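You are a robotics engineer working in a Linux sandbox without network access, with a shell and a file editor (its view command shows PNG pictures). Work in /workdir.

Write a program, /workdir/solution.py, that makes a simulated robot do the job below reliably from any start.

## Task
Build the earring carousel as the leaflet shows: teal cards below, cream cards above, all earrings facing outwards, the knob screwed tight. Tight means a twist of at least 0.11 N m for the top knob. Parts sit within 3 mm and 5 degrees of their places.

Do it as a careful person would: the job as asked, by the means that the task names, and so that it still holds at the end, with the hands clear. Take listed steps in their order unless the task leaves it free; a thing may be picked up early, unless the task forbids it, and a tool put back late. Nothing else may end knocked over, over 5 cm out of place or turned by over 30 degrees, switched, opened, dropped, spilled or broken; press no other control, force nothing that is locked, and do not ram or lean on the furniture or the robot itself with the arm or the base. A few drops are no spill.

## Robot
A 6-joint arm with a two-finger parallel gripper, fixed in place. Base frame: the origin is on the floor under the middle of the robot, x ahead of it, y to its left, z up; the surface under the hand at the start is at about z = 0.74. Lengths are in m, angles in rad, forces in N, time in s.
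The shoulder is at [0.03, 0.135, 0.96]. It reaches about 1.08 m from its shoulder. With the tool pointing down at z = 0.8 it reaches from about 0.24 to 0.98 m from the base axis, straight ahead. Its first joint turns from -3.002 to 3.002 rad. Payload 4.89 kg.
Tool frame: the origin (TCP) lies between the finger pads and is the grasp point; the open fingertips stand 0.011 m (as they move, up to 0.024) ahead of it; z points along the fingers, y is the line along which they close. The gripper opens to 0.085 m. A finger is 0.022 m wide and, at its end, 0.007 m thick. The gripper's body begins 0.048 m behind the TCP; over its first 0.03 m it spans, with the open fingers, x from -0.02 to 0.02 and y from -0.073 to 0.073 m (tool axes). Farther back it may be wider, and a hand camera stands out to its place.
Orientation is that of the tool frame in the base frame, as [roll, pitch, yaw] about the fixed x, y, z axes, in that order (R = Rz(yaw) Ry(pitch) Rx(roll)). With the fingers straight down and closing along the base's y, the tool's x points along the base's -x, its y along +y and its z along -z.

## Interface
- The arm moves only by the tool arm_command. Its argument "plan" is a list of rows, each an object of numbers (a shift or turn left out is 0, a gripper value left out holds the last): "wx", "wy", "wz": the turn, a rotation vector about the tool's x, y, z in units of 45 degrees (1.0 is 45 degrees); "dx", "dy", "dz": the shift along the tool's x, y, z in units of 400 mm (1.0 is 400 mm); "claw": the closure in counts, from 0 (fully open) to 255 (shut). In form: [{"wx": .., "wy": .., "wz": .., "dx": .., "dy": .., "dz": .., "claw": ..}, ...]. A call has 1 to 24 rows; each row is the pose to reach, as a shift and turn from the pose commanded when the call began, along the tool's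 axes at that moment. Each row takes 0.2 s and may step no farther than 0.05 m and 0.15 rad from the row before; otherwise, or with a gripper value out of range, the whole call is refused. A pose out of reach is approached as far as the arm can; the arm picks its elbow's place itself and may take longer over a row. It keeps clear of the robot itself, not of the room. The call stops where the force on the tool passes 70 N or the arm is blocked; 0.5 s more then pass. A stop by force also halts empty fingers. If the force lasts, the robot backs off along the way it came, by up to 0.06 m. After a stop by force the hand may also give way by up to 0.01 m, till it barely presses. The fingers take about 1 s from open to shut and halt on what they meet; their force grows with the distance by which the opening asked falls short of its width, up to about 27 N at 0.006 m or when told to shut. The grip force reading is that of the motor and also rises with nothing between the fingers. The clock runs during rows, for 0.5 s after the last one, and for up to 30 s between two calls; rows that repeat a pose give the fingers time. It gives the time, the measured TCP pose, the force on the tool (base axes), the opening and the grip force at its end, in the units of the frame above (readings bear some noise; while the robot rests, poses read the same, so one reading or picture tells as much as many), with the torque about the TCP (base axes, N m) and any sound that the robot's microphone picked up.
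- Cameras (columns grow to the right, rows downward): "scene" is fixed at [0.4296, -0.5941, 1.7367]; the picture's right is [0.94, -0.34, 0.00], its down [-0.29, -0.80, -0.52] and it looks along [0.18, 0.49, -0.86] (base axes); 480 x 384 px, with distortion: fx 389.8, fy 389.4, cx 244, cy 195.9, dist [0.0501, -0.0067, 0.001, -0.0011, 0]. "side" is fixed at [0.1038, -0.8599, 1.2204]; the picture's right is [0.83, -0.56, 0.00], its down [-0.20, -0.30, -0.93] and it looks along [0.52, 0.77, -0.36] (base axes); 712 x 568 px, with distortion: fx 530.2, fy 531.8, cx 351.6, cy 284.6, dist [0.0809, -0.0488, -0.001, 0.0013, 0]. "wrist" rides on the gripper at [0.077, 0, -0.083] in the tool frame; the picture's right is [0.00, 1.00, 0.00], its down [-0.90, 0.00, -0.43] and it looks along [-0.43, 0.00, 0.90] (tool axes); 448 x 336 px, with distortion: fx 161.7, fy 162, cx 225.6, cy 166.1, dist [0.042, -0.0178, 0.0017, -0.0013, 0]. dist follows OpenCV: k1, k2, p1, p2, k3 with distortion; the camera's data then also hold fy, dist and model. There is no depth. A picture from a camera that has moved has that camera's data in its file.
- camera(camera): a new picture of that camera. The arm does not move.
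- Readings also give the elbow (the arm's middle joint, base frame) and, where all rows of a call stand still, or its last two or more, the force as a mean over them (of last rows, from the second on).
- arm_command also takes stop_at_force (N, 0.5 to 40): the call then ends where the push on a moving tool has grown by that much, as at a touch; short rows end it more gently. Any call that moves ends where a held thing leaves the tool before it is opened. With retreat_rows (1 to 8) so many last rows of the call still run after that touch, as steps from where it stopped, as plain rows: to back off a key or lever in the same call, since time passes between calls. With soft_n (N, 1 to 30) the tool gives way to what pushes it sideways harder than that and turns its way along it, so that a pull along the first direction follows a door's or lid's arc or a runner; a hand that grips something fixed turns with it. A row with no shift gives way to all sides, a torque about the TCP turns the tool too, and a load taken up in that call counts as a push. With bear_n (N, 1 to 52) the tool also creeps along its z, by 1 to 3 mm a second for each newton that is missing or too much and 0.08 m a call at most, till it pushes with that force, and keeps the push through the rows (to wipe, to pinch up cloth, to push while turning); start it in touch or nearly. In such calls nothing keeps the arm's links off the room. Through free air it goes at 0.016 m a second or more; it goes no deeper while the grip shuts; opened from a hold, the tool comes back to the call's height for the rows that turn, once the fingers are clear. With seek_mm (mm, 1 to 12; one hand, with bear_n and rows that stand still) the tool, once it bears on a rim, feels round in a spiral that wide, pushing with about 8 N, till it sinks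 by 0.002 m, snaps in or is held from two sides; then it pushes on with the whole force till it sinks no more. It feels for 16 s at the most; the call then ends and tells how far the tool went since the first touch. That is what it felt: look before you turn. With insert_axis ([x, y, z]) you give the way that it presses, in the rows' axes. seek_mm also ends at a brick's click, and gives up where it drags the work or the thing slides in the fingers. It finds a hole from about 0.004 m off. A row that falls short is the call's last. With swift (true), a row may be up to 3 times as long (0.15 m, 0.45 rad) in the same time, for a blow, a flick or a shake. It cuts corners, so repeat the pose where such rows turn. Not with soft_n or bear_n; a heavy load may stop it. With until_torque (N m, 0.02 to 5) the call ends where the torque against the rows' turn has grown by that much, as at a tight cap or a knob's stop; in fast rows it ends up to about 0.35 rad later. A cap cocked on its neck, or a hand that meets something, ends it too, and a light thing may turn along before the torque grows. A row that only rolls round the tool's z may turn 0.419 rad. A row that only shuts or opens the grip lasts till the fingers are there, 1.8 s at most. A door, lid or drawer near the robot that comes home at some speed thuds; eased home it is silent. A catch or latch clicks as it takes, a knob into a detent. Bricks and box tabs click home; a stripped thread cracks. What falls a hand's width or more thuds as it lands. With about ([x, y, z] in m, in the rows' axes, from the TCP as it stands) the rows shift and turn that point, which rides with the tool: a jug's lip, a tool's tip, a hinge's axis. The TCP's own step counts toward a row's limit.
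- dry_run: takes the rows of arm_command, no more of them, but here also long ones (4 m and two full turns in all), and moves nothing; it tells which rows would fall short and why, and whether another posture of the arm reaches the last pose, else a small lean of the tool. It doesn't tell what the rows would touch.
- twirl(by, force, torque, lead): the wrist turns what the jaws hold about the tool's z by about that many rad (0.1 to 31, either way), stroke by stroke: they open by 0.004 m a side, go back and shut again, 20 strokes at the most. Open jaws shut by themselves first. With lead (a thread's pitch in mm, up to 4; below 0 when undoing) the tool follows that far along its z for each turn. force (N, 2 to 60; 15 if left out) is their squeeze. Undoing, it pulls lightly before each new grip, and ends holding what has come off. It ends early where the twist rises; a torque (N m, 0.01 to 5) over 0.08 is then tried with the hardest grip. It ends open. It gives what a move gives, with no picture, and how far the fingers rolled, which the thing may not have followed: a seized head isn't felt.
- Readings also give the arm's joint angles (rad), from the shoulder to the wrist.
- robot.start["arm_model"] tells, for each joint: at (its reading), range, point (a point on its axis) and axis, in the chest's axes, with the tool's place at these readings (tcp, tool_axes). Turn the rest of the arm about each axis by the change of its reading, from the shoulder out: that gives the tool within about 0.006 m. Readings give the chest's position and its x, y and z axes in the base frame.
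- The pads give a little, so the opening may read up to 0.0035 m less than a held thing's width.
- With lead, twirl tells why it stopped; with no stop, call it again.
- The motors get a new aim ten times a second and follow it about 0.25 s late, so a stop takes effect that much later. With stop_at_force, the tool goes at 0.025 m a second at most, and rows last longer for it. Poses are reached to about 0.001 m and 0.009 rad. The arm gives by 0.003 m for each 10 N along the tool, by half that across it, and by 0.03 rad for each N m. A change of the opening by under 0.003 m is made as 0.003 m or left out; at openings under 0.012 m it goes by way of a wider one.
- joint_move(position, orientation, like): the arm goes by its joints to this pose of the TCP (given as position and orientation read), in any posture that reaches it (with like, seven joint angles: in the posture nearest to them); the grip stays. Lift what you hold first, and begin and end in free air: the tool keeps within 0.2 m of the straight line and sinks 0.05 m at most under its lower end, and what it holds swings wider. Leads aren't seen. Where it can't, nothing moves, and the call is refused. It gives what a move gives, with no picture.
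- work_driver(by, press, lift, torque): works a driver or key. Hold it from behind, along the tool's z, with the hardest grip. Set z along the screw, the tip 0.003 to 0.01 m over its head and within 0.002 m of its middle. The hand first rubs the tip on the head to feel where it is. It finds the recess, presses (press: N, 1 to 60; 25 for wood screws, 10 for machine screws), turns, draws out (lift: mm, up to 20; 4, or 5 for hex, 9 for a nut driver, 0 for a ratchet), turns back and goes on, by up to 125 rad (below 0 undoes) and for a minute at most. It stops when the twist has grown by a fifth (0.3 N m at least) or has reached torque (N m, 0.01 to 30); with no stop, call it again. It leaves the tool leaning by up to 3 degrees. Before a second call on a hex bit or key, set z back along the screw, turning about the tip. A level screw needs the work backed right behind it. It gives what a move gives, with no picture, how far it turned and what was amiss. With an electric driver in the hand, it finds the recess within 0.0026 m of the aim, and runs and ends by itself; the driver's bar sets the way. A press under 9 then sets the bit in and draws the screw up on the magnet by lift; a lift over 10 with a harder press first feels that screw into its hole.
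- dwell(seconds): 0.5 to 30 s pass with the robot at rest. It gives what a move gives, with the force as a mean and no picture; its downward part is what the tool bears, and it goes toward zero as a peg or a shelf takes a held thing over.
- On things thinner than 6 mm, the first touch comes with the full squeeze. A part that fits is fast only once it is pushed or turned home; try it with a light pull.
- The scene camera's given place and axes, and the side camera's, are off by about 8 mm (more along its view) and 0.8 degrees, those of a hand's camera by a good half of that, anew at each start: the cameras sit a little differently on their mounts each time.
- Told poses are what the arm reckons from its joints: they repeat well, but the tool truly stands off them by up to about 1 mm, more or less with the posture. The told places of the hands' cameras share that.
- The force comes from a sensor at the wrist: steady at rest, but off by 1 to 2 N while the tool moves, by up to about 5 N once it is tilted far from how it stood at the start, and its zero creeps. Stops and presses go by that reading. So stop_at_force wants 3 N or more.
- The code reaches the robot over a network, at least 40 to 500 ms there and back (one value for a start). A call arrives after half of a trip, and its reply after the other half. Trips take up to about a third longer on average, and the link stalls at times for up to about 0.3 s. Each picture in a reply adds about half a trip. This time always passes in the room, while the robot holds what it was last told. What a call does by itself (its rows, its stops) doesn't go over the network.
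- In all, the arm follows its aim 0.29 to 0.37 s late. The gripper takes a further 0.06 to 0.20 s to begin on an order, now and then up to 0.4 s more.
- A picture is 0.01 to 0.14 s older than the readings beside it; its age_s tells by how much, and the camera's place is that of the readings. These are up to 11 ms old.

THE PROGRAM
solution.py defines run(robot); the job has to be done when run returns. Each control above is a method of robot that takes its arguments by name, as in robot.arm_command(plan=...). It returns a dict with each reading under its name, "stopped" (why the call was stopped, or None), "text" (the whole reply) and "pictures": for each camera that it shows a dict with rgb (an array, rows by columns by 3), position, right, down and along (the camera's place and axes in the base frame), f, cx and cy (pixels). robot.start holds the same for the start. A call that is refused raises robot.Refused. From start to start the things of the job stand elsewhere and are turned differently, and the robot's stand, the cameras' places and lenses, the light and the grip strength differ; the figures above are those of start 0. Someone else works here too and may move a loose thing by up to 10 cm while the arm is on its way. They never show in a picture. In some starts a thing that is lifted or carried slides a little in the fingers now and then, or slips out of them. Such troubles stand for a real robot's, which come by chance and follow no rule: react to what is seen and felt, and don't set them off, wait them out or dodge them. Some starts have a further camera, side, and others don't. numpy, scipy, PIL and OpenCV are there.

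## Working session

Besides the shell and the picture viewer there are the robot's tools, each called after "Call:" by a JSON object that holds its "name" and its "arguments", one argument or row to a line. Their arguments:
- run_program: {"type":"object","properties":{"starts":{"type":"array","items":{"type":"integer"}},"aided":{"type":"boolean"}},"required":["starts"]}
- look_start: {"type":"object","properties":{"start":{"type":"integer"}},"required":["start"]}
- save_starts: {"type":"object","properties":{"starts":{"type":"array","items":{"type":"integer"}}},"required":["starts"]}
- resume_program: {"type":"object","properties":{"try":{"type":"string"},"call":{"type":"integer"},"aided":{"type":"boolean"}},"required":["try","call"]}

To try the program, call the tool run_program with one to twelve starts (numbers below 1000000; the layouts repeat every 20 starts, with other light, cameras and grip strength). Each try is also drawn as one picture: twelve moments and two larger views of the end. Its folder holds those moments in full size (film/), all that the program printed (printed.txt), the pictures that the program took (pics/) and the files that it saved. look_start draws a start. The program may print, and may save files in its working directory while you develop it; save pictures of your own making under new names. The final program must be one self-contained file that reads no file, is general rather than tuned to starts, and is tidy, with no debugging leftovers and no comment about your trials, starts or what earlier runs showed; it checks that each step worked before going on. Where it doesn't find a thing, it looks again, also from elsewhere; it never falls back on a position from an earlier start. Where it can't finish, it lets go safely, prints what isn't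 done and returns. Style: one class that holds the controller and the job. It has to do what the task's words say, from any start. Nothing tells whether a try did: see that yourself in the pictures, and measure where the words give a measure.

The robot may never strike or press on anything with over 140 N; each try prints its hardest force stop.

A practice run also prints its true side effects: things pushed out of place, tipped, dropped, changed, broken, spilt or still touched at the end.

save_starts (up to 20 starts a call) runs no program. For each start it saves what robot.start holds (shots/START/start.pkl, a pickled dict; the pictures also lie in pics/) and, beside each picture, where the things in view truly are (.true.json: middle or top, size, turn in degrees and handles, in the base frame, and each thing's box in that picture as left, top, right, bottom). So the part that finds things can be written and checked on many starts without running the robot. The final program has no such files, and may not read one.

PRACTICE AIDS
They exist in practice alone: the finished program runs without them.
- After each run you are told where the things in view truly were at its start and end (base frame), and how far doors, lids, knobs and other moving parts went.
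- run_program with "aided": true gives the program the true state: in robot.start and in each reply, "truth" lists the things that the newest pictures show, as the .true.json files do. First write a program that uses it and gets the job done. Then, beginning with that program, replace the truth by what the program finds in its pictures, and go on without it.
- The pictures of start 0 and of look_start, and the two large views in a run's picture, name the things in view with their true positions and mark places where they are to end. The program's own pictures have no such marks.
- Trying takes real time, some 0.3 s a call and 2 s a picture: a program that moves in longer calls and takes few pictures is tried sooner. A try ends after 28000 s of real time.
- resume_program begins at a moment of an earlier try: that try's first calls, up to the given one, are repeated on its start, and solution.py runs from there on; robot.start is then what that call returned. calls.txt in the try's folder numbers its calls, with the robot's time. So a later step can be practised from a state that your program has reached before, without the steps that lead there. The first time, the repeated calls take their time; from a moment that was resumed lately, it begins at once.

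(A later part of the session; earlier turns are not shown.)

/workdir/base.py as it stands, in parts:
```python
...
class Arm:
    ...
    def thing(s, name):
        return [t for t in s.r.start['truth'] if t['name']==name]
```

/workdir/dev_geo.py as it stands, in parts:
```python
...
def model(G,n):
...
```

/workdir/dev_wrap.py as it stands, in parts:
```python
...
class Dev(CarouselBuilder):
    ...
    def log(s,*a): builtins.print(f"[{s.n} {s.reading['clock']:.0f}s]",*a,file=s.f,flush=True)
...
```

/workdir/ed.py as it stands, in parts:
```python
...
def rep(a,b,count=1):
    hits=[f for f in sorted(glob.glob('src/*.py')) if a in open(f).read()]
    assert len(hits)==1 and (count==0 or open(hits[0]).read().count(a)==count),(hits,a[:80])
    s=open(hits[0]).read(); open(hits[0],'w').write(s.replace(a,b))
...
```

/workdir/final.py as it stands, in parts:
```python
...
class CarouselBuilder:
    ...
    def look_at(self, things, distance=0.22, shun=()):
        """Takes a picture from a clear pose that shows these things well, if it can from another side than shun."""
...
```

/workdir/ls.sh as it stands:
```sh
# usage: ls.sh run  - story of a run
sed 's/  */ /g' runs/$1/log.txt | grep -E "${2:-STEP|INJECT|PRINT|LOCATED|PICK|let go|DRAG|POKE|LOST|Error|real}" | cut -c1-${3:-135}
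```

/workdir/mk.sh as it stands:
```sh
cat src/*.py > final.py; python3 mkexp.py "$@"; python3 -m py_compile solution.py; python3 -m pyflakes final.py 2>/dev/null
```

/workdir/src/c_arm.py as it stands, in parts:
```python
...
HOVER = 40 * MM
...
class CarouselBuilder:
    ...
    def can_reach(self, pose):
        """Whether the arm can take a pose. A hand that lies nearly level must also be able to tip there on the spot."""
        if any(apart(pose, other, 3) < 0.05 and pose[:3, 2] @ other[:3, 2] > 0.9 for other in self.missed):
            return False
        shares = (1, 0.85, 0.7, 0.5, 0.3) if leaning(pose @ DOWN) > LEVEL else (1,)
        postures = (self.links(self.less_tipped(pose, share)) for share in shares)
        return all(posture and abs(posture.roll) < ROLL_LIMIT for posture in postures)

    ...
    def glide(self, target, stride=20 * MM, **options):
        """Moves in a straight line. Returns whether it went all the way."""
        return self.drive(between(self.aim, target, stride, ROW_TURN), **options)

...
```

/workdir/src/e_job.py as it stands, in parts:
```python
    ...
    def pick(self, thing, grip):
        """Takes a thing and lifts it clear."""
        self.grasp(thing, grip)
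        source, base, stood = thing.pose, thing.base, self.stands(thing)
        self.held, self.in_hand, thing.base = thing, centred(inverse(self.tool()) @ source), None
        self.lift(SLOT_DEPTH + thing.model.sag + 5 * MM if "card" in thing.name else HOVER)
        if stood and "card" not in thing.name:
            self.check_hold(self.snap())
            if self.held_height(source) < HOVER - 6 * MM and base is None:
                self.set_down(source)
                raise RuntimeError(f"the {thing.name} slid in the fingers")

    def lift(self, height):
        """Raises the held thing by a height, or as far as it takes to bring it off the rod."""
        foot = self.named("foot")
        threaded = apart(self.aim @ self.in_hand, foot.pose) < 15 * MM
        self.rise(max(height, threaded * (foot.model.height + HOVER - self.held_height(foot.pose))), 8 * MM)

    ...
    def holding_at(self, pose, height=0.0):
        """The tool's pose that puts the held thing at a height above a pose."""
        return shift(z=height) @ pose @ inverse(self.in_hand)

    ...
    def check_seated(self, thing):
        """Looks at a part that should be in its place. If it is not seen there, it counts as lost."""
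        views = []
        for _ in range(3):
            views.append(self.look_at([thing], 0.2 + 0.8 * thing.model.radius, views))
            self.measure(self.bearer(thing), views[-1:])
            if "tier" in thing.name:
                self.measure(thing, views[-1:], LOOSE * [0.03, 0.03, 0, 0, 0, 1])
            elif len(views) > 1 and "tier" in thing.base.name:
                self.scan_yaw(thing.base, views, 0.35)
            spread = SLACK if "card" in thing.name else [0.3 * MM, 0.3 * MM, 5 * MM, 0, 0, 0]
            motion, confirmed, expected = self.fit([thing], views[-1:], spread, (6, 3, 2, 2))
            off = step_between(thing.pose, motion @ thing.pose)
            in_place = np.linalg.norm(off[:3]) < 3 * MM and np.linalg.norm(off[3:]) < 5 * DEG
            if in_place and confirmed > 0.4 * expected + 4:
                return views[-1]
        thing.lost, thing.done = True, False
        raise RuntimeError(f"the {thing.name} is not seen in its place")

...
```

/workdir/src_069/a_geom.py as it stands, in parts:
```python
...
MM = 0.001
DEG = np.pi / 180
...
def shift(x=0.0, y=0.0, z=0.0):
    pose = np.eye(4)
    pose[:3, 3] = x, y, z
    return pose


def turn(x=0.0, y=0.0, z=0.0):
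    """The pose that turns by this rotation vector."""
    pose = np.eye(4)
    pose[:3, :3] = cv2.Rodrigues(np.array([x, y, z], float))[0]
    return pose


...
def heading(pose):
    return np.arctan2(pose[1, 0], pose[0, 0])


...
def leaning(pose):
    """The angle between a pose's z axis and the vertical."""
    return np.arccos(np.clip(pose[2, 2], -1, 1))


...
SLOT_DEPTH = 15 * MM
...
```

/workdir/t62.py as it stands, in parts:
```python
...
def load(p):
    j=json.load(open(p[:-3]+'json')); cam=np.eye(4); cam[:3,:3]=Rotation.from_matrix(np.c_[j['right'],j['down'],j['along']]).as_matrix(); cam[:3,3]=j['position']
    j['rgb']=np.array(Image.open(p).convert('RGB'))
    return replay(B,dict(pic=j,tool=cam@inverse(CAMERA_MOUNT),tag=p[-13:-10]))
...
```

```bash
cd /workdir; awk -F'[][ ]' '$2>=228 && $2<=297' runs/073_start7313/log.txt | grep -v "search\|MOVED earring" | cut -c1-210; grep -n "tilt 1[5-9]\|tilt 2[0-9]" runs/0[4-7]*/log.txt | grep "LOCATED.*card" | cut -c1-170
```

```text
[228 1164s]   hold CHANGED 31 small tier v 44 137/157 move [ -0.4   0.1 -15.5  -0.   -0.1   0.2] err [0.1 0.1 1.1] yaw 0.3 tilt 0
[228 1164s]   picked w 0.0309 err [0.1 0.1 1.1] yaw 0.3 tilt 0
[230 1171s]    STOP [4] row 12: the force on the tool changed by  [0.4934, -0.3442, 0.8265] [0.1, 0.3, -1.7] 0.0309 
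[231 1175s]   let go at 1.0 F [0.1, 0.3, -1.7]
[233 1179s] PICK teal card tilt 58 gyaw 90.0 roll -1.9 span 0.49 gaps [20.  20.  10.8 20.  20.  20.  20. ]
[240 1196s]    MOVED large tier [0.637, -0.114, 0.786] -127.0 0 -> [0.637, -0.114, 0.814] -127.0 1 tool [0.6691, -0.174, 0.8818]
[240 1198s]   picked w 0.002 err [-0.8  1.4 -0.2] yaw 1.2 tilt 17
[240 1198s]   ENTER roll -1.7 gaps [20. 20. 14. 20. 20. 20. 20.] held err [-0.8  1.4 -0.2] yaw 1.2 tilt 17
[242 1198s]    MOVED carousel foot [0.637, -0.114, 0.842] 17.0 0 -> [0.638, -0.107, 0.842] 14.0 0 tool [0.6781, -0.1579, 0.8875]
[242 1198s]    MOVED bearing ring [0.637, -0.114, 0.761] -138.0 0 -> [0.638, -0.107, 0.761] -141.0 0 tool [0.6781, -0.1579, 0.8875]
[242 1198s]    MOVED large tier [0.637, -0.114, 0.814] -127.0 1 -> [0.638, -0.107, 0.816] -122.0 2 tool [0.6781, -0.1579, 0.8875]
[242 1198s]    SLIDE teal card world [ 2.6  8.  -0.8] tilt 17.0 -> 15.0 at [0.687, -0.145, 0.841] after 6.6 w 0.0027
[243 1202s]   measure large tier v [45] False 35/179 move [-1.1  0.6  0.   0.   0.  -0. ] err [ -1.4  -7.  -29.6] yaw -4.4 tilt 2
[245 1202s]    SLIDE teal card world [ 2.3  1.7 -1.4] tilt 15.0 -> 5.0 at [0.571, -0.219, 0.92] after 12.6 w 0.002
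[246 1208s]   spot foot 0.46 err [-5.1 -3.2 -0.1] yaw 0.0 tilt 0
[254 1231s]   measure foot v [47, 48] True 188/395 move [ 5.6  3.9  0.   0.   0.  -0. ] err [ 0.4  0.8 -0.1] yaw 0.0 tilt 0
[254 1231s]   measure foot v [47, 48] True 277/341 move [-0.   0.1  0.   0.   0.   0.2] err [ 0.4  0.9 -0.1] yaw 0.0 tilt 0
[256 1231s]    SLIDE teal card world [-0.2 -0.2  0.8] tilt 5.0 -> 15.0 at [0.717, -0.205, 0.898] after 45.5 w 0.002
[257 1241s]    SLIDE teal card world [ 0.3  0.1 -0.4] tilt 15.0 -> 19.0 at [0.704, -0.205, 0.834] after 50.1 w 0.002
[258 1246s]   measure large tier v [49] True 146/182 move [-0.3 -0.4  0.   0.   0.   0. ] err [-0.1 -0.1  0.4] yaw -0.3 tilt 0
[259 1248s]    STOP [3] row 15: the force on the tool changed by  [0.687, -0.2149, 0.8624] [0.9, 0.3, -1.6] 0.002 
[264 1255s]   measure large tier v [50] True 149/187 move [-0.7 -0.8  0.   0.   0.   0.3] err [-0.6 -0.   0.4] yaw -0.1 tilt 0
[265 1257s]    STOP [5] row 15: the force on the tool changed by  [0.6864, -0.2152, 0.8619] [0.8, 0.5, -1.0] 0.002 
[266 1262s]   entered [-0.7 -1.6] h 9.9 F [0.8, 0.5, -1.0]
[266 1262s]    STOP [5] row 4: the force on the tool changed by a [0.6864, -0.2155, 0.8618] [0.6, 0.4, -1.3] 0.002 
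[267 1263s]   let go at 9.8 F [0.6, 0.4, -1.3]
[272 1274s]   measure foot v [51] True 106/143 move [-0.4 -0.5  0.   0.   0.   0.2] err [-0.   0.4 -0.1] yaw 0.0 tilt 0
[277 1289s]   measure foot v [52] True 132/164 move [0.1 0.4 0.  0.  0.  0.1] err [ 0.   0.7 -0.1] yaw 0.0 tilt 0
[281 1304s]   measure foot v [53] True 135/161 move [-0.6  0.2  0.   0.   0.   0.3] err [-0.6  1.  -0.1] yaw 0.0 tilt 0
[281 1304s] PRINT Setback at the small tier: the teal card is not seen in its place.
[287 1322s]   LOST ['teal card'] v 54
[287 1322s]   measure foot v [54] True 122/165 move [ 1.3  0.2  0.   0.   0.  -0.1] err [ 0.7  1.2 -0.1] yaw 0.0 tilt 0
[287 1322s]   seated teal card 39/39 move [ 0.1  0.8 -0.2 -0.3  1.1 -0.1] err [-0.3 -1.7  0.4] yaw -0.1 tilt 3
[290 1328s]   measure foot v [55] True 118/157 move [-1.2 -0.6  0.   0.   0.   0.7] err [-0.5  0.7 -0.1] yaw 0.0 tilt 0
[290 1328s]   seated teal card 39/39 move [ 0.2 -1.4 -0.4  0.1  2.1 -0.3] err [-0.1 -2.8  0.4] yaw 0.6 tilt 3
[297 1344s]   LOCATED teal card at [ 596.4 -250.8    1. ] lean 90 x_up 1.00 top -46 base None err [ 0.4  0.2 -0.6] yaw 19.0 tilt 90
runs/057_start144/log.txt:354:[770 1648s]   LOCATED cream card at [ 628.5 -179.6  161. ] lean 0 x_up 0.00 top 0 base small tier err [-2.5 -3.6 -7.3] yaw 0.1 tilt 18
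runs/058_start144/log.txt:11:[24 1297s]   LOCATED cream card at [ 629.2 -177.1  167.5] lean 18 x_up -0.01 top 68 base None err [-1.8 -1.1 -0.8] yaw -0.8 tilt 18
runs/061_start145/log.txt:15:[24 1430s]   LOCATED cream card at [629.  -59.7 161. ] lean 180 x_up 0.00 top 2 base small tier err [-0.  -0.7  0.8] yaw 0.3 tilt 179
runs/073_start7313/log.txt:93:[217 1140s]   LOCATED teal card at [ 680.4 -155.6   71.8] lean 18 x_up -0.05 top -118 base None err [-1.6  1.4  0.2] yaw 1.2 tilt 17
```

```bash
cd /workdir; cat > e14.py <<'E'
exec(open('ed.py').read())
rep('''        views = []
        for _ in range(3):
            views.append(self.look_at([thing], 0.2 + 0.8 * thing.model.radius, views))
''','''        views, doubts = [], 0
        while len(views) + doubts < 4:
            views.append(self.look_at([thing], 0.2 + 0.8 * thing.model.radius, views))
''')
rep('''            if in_place and confirmed > 0.4 * expected + 4:
                return views[-1]
''','''            seen = in_place and confirmed > 0.4 * expected + 4
            if seen and not doubts:
                return views[-1]
            # From one side a cocked card can look right, so each view against it has to be outvoted.
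            doubts += -1 if seen else "card" in thing.name
''')
rep('''        self.lift(SLOT_DEPTH + thing.model.sag + 5 * MM if "card" in thing.name else HOVER)
''','''        upright = self.holding_at(shift(*source[:3, 3]) @ turn(z=heading(source)))
        if "card" in thing.name and not stood and leaning(source) < 30 * DEG and self.can_reach(upright):
            # Pulled as it stands, a cocked card wedges in its slot.
            self.glide(upright, 3 * MM, stop_at_force=8)
        self.lift(SLOT_DEPTH + thing.model.sag + 5 * MM if "card" in thing.name else HOVER)
''')
E
python3 e14.py; head -3 runs/073_start7313/calls.txt; tail -2 runs/073_start7313/calls.txt; python3 - <<'E'
import pickle
V=pickle.load(open('/workdir/runs/073_start7313/log.pkl','rb'))['views']
print([(k,v['n'],v['tag']) for k,v in enumerate(V) if 195<v['n']<245])
E
grep -n "def heading" -A4 src/a_geom.py; grep -n "def between" -A8 src/a_geom.py
```

```text
1 0.7 s dry_run
2 4.6 s arm_command
3 5.0 s camera
732 1914.1 s arm_command
733 1915.8 s arm_command
[(36, 198, 'look_at'), (37, 204, 'look_at'), (38, 207, 'look_at'), (39, 210, 'look_at'), (40, 213, 'look_at'), (41, 217, 'look_at'), (42, 220, 'grasp'), (43, 223, 'grasp'), (44, 228, 'pick'), (45, 243, 'hover_over')]
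86:def heading(pose):
87-    return np.arctan2(pose[1, 0], pose[0, 0])
88-
89-
90-def apart(a, b, axes=2):
55:def between(a, b, stride, angle):
56-    """Even steps from pose a to pose b, none longer than this stride or angle."""
57-    step = step_between(a, b)
58-    count = int(max(np.linalg.norm(step[:3]) / stride, np.linalg.norm(step[3:]) / angle)) + 1
59-    return [a @ nudge(step * k / count) for k in range(1, count + 1)]
60-
61-
62-def separation(a, b):
63-    """How far two poses differ, a radian counting as 50 mm."""
--
130:    def between(a, b):
131-        count = int(np.linalg.norm(b - a, axis=1).max() / gap) + 2
132-        return (a + np.linspace(0, 1, count)[:, None, None] * (b - a)).reshape(-1, 3)
133-
134-    low, high = (between(face, np.roll(face, 1, axis=0)) for face in np.split(corners, 2))
135-    points = np.vstack([corners, low, high, between(low, high),
136-                        between(low, low.mean(axis=0)), between(high, high.mean(axis=0))])
137-    return points[np.unique(np.round(points / gap), axis=0, return_index=True)[1]]
138-
```

```bash
cd /workdir; sh mk.sh "dict(limit=1500)" 073_start7313:39:9; sed -n 464,466p runs/073_start7313/calls.txt
```

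```text
073_start7313:39:9 view 39 call 210 skip 9
464 1118.6 s arm_command
465 1119.0 s camera
466 1121.4 s dry_run
```

Call:
{"name": "resume_program", "arguments": {
  "try": "073_start7313",
  "call": 465,
  "aided": true
}}

```text
start 7313: the program ran to its end; ended at 2030 s after 327 calls; force stops 0; side effects: none; picture: runs/074_start7313/film.png
truly, at the start (base frame, m): carousel foot middle [0.636, -0.115, 0.842], turned 17.0 degrees; bearing ring middle [0.883, 0.186, 0.745], turned -119.0 degrees; spacer tube middle [0.907, -0.067, 0.767], turned -18.0 degrees; large tier middle [0.611, 0.109, 0.76], turned -112.0 degrees; earring card middle [0.78, 0.196, 0.782], turned -83.0 degrees; earring card middle [0.805, -0.007, 0.782], turned -83.0 degrees; earring card middle [0.839, -0.29, 0.782], turned -92.0 degrees; earring card middle [0.836, -0.358, 0.782], turned -92.0 degrees; small tier middle [0.669, -0.335, 0.775], turned 168.0 degrees; earring card middle [0.788, 0.128, 0.782], turned -83.0 degrees; earring card middle [0.814, -0.074, 0.782], turned -83.0 degrees; earring card middle [0.842, -0.222, 0.782], turned -92.0 degrees; earring card middle [0.83, -0.494, 0.782], turned -92.0 degrees; top knob middle [0.629, -0.454, 0.749], turned 80.0 degrees; earring card middle [0.797, 0.061, 0.782], turned -83.0 degrees; card rack middle [0.799, 0.061, 0.751], turned -83.0 degrees
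truly, at the end (base frame, m): carousel foot middle [0.637, -0.114, 0.842], turned 17.0 degrees; spacer tube middle [0.636, -0.114, 0.834], turned 9.0 degrees; large tier middle [0.636, -0.114, 0.786], turned -126.0 degrees; earring card middle [0.672, -0.065, 0.806], turned 144.0 degrees; earring card middle [0.587, -0.079, 0.806], turned -126.0 degrees; earring card middle [0.685, -0.15, 0.806], turned 54.0 degrees; earring card middle [0.601, -0.163, 0.806], turned -36.0 degrees; small tier middle [0.636, -0.114, 0.896], turned 144.0 degrees; earring card middle [0.661, -0.08, 0.901], turned 144.0 degrees; earring card middle [0.671, -0.139, 0.901], turned 54.0 degrees; earring card middle [0.611, -0.149, 0.901], turned -36.0 degrees; earring card middle [0.602, -0.089, 0.901], turned -126.0 degrees; top knob middle [0.637, -0.114, 0.941], turned 80.0 degrees; card rack middle [0.838, -0.358, 0.751], turned -92.0 degrees; earring card middle [0.796, 0.061, 0.782], turned -83.0 degrees; earring card middle [0.833, -0.426, 0.782], turned -92.0 degrees
Setback at cream card 1: the arm stopped in row 8: the held thing left the tool; the commanded pose is now the measured one.
Setback at cream card 1: the arm stopped in row 22: the held thing left the tool; the commanded pose is now the measured one.
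The carousel is built.
```

```bash
cd /workdir; sh ls.sh 074_start7313 "PRINT|LOCATED|MOVED|BUG|PICK teal|seated teal" 150 | head -40; tail -3 runs/071_start50426/calls.txt; sh mk.sh "dict(limit=400,steps=2,code='B.held=None; B.named(\"ring\").lost=True; B.build()')" 072_start50426:16:1:s
```

```text
[4 1130s] seated teal card 39/39 move [ 0.1 -0.6 -0.2 0.2 0.9 0. ] err [-2. -0.4 0.4] yaw 0.6 tilt 1
[7 1136s] seated teal card 36/39 move [ 0.2 0.7 -0.4 -0.1 2.4 0. ] err [ 2.1 -0.4 0.4] yaw 0.5 tilt 3
[17 1164s] LOCATED teal card at [ 680.3 -155.1 72.4] lean 19 x_up -0.06 top -116 base None err [-1.7 1.9 0.8] yaw 1.3 tilt 17
[33 1201s] PICK teal card tilt 58 gyaw 90.0 roll -1.9 span 0.5 gaps [20. 20. 11.2 20. 20. 20. 20. ]
[52 1242s] seated teal card 29/30 move [ 0.1 -0.3 -0.2 -0.1 1.2 -0. ] err [-1.2 2.1 0.4] yaw -0.2 tilt 3
[55 1248s] seated teal card 39/39 move [ 0.2 0. -0.4 0.1 1.8 0.2] err [1.7 2.6 0.4] yaw -0.2 tilt 3
[87 1316s] seated teal card 39/39 move [ 0.2 0.5 -0.5 0. 2.7 0.1] err [-1.3 -2.6 0.4] yaw -0.5 tilt 3
[90 1322s] seated teal card 36/39 move [ 0.2 0.9 -0.5 0. 2.5 0.1] err [ 2.7 -0.7 0.4] yaw -0.5 tilt 3
[94 1332s] seated teal card 31/31 move [ 0.2 0.2 -0.4 -0. 2.1 0. ] err [-2. 1.5 0.4] yaw -0.3 tilt 3
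[97 1337s] seated teal card 39/39 move [ 0.2 0.5 -0.4 0.1 2.1 0.1] err [1.1 2.1 0.4] yaw -0.5 tilt 3
[133 1568s] PRINT Setback at cream card 1: the arm stopped in row 8: the held thing left the tool; the commanded pose is now the measured one.
[141 1582s] LOCATED cream card at [ 714.6 -450.8 1. ] lean 90 x_up -1.00 top 176 base None err [-0.4 -0.8 -0.6] yaw 6.6 tilt 90
[179 1694s] PRINT Setback at cream card 1: the arm stopped in row 22: the held thing left the tool; the commanded pose is now the measured one.
[187 1708s] LOCATED cream card at [ 399.2 -509.8 1. ] lean 90 x_up -1.00 top 146 base None err [-0.8 -0.8 -0.6] yaw -43.8 tilt 90
[315 2003s] seated teal card 39/39 move [ 0.2 -0.3 -0.4 0.1 2. -0.1] err [-1.6 -1.3 0.4] yaw 0.4 tilt 3
[318 2009s] seated teal card 37/39 move [ 0.2 0.7 -0.5 -0.2 2.4 -0. ] err [ 2.5 -0.8 0.4] yaw 0.4 tilt 3
[322 2020s] seated teal card 31/31 move [ 0.1 -1.3 -0.4 0.1 2.2 -0. ] err [-1.1 2.7 0.4] yaw 0.4 tilt 3
[325 2025s] seated teal card 38/39 move [ 0.2 -0.3 -0.4 0. 2. -0. ] err [1.6 2. 0.4] yaw 0.3 tilt 3
[327 2030s] PRINT The carousel is built.
199 652.0 s arm_command
200 683.5 s arm_command
201 685.2 s arm_command
072_start50426:16:1:s view 16 call 54 skip 1
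```

Call:
{"name": "resume_program", "arguments": {
  "try": "071_start50426",
  "call": 201,
  "aided": true
}}

```text
start 50426: the program ran to its end; ended at 871 s after 86 calls; force stops 0; side effects: none; picture: runs/075_start50426/film.png
truly, at the start (base frame, m): carousel foot middle [0.585, -0.198, 0.842], turned -90.0 degrees; bearing ring middle [0.86, -0.101, 0.745], turned -102.0 degrees; spacer tube middle [0.666, -0.052, 0.767], turned -161.0 degrees; large tier middle [0.518, -0.015, 0.76], turned -93.0 degrees; earring card middle [0.724, 0.147, 0.782], turned -84.0 degrees; earring card middle [0.747, -0.056, 0.782], turned -84.0 degrees; earring card middle [0.727, -0.364, 0.782], turned -90.0 degrees; earring card middle [0.727, -0.432, 0.782], turned -90.0 degrees; small tier middle [0.619, -0.365, 0.775], turned -176.0 degrees; earring card middle [0.731, 0.079, 0.782], turned -84.0 degrees; earring card middle [0.754, -0.123, 0.782], turned -84.0 degrees; earring card middle [0.728, -0.296, 0.782], turned -90.0 degrees; earring card middle [0.727, -0.568, 0.782], turned -90.0 degrees; top knob middle [0.433, -0.296, 0.749], turned 113.0 degrees; earring card middle [0.739, 0.012, 0.782], turned -84.0 degrees; card rack middle [0.741, 0.012, 0.751], turned -84.0 degrees
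truly, at the end (base frame, m): carousel foot middle [0.585, -0.198, 0.842], turned -90.0 degrees; bearing ring middle [0.585, -0.197, 0.761], turned -114.0 degrees; spacer tube middle [0.666, -0.052, 0.767], turned -161.0 degrees; large tier middle [0.585, -0.197, 0.786], turned -91.0 degrees; earring card middle [0.724, 0.147, 0.782], turned -84.0 degrees; earring card middle [0.747, -0.056, 0.782], turned -84.0 degrees; earring card middle [0.727, -0.364, 0.782], turned -90.0 degrees; earring card middle [0.727, -0.432, 0.782], turned -90.0 degrees; small tier middle [0.619, -0.365, 0.775], turned -176.0 degrees; earring card middle [0.731, 0.079, 0.782], turned -84.0 degrees; earring card middle [0.754, -0.123, 0.782], turned -84.0 degrees; earring card middle [0.728, -0.296, 0.782], turned -90.0 degrees; earring card middle [0.727, -0.568, 0.782], turned -90.0 degrees; top knob middle [0.433, -0.296, 0.749], turned 113.0 degrees; card rack middle [0.729, -0.432, 0.751], turned -90.0 degrees; earring card middle [0.727, -0.5, 0.782], turned -90.0 degrees
Setback at the large tier: the arm stopped in row 6: the held thing left the tool; the commanded pose is now the measured one.
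The carousel is built.
```

```bash
cd /workdir; sh ls.sh 075_start50426 "PRINT|LOCATED|MOVED|BUG|PICK|STOP|POKE" 170 | head -30; cp -r src src_075; sh mk.sh "dict(limit=1500)"; awk 'length>120' final.py | wc -l
```

```text
[6 695s] LOCATED ring at [ 782.7 -206.9 4.2] lean 0 x_up 0.00 top 0 base None err [-0.3 1.1 -0.7] yaw 0.0 tilt 0
[6 695s] PICK ring tilt 7 gyaw -90.0 roll 0.5 span 0.62 gaps [ 20. 20. 16.5 10. 20. 9.7 -34.8]
[20 726s] STOP [4] row 7: the force on the tool changed by a [0.3794, -0.4595, 0.7657] [-0.1, 0.2, -0.1] 0.0307 
[23 732s] PICK ring tilt 40 gyaw -135.0 roll 0.5 span 0.35 gaps [20. 20. 20. 20. 20. 9.2 20. ]
[45 778s] PICK large tier tilt 40 gyaw -90.0 roll 1.7 span 0.37 gaps [20. 20. 20. 20. 20. 20. 20.]
[54 792s] STOP [] row 6: the held thing left the tool; the [0.5188, -0.007, 0.8195] [1.3, -0.7, -0.7] 0.0 
[55 794s] PRINT Setback at the large tier: the arm stopped in row 6: the held thing left the tool; the commanded pose is now the measured one.
[63 811s] LOCATED large tier at [518.4 -14.7 20. ] lean 0 x_up 0.00 top 0 base None err [-0.6 0.3 0.1] yaw 0.3 tilt 0
[63 811s] PICK large tier tilt 40 gyaw -90.0 roll 1.7 span 0.37 gaps [20. 20. 20. 20. 20. 20. 20.]
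[86 870s] PRINT The carousel is built.
0
```

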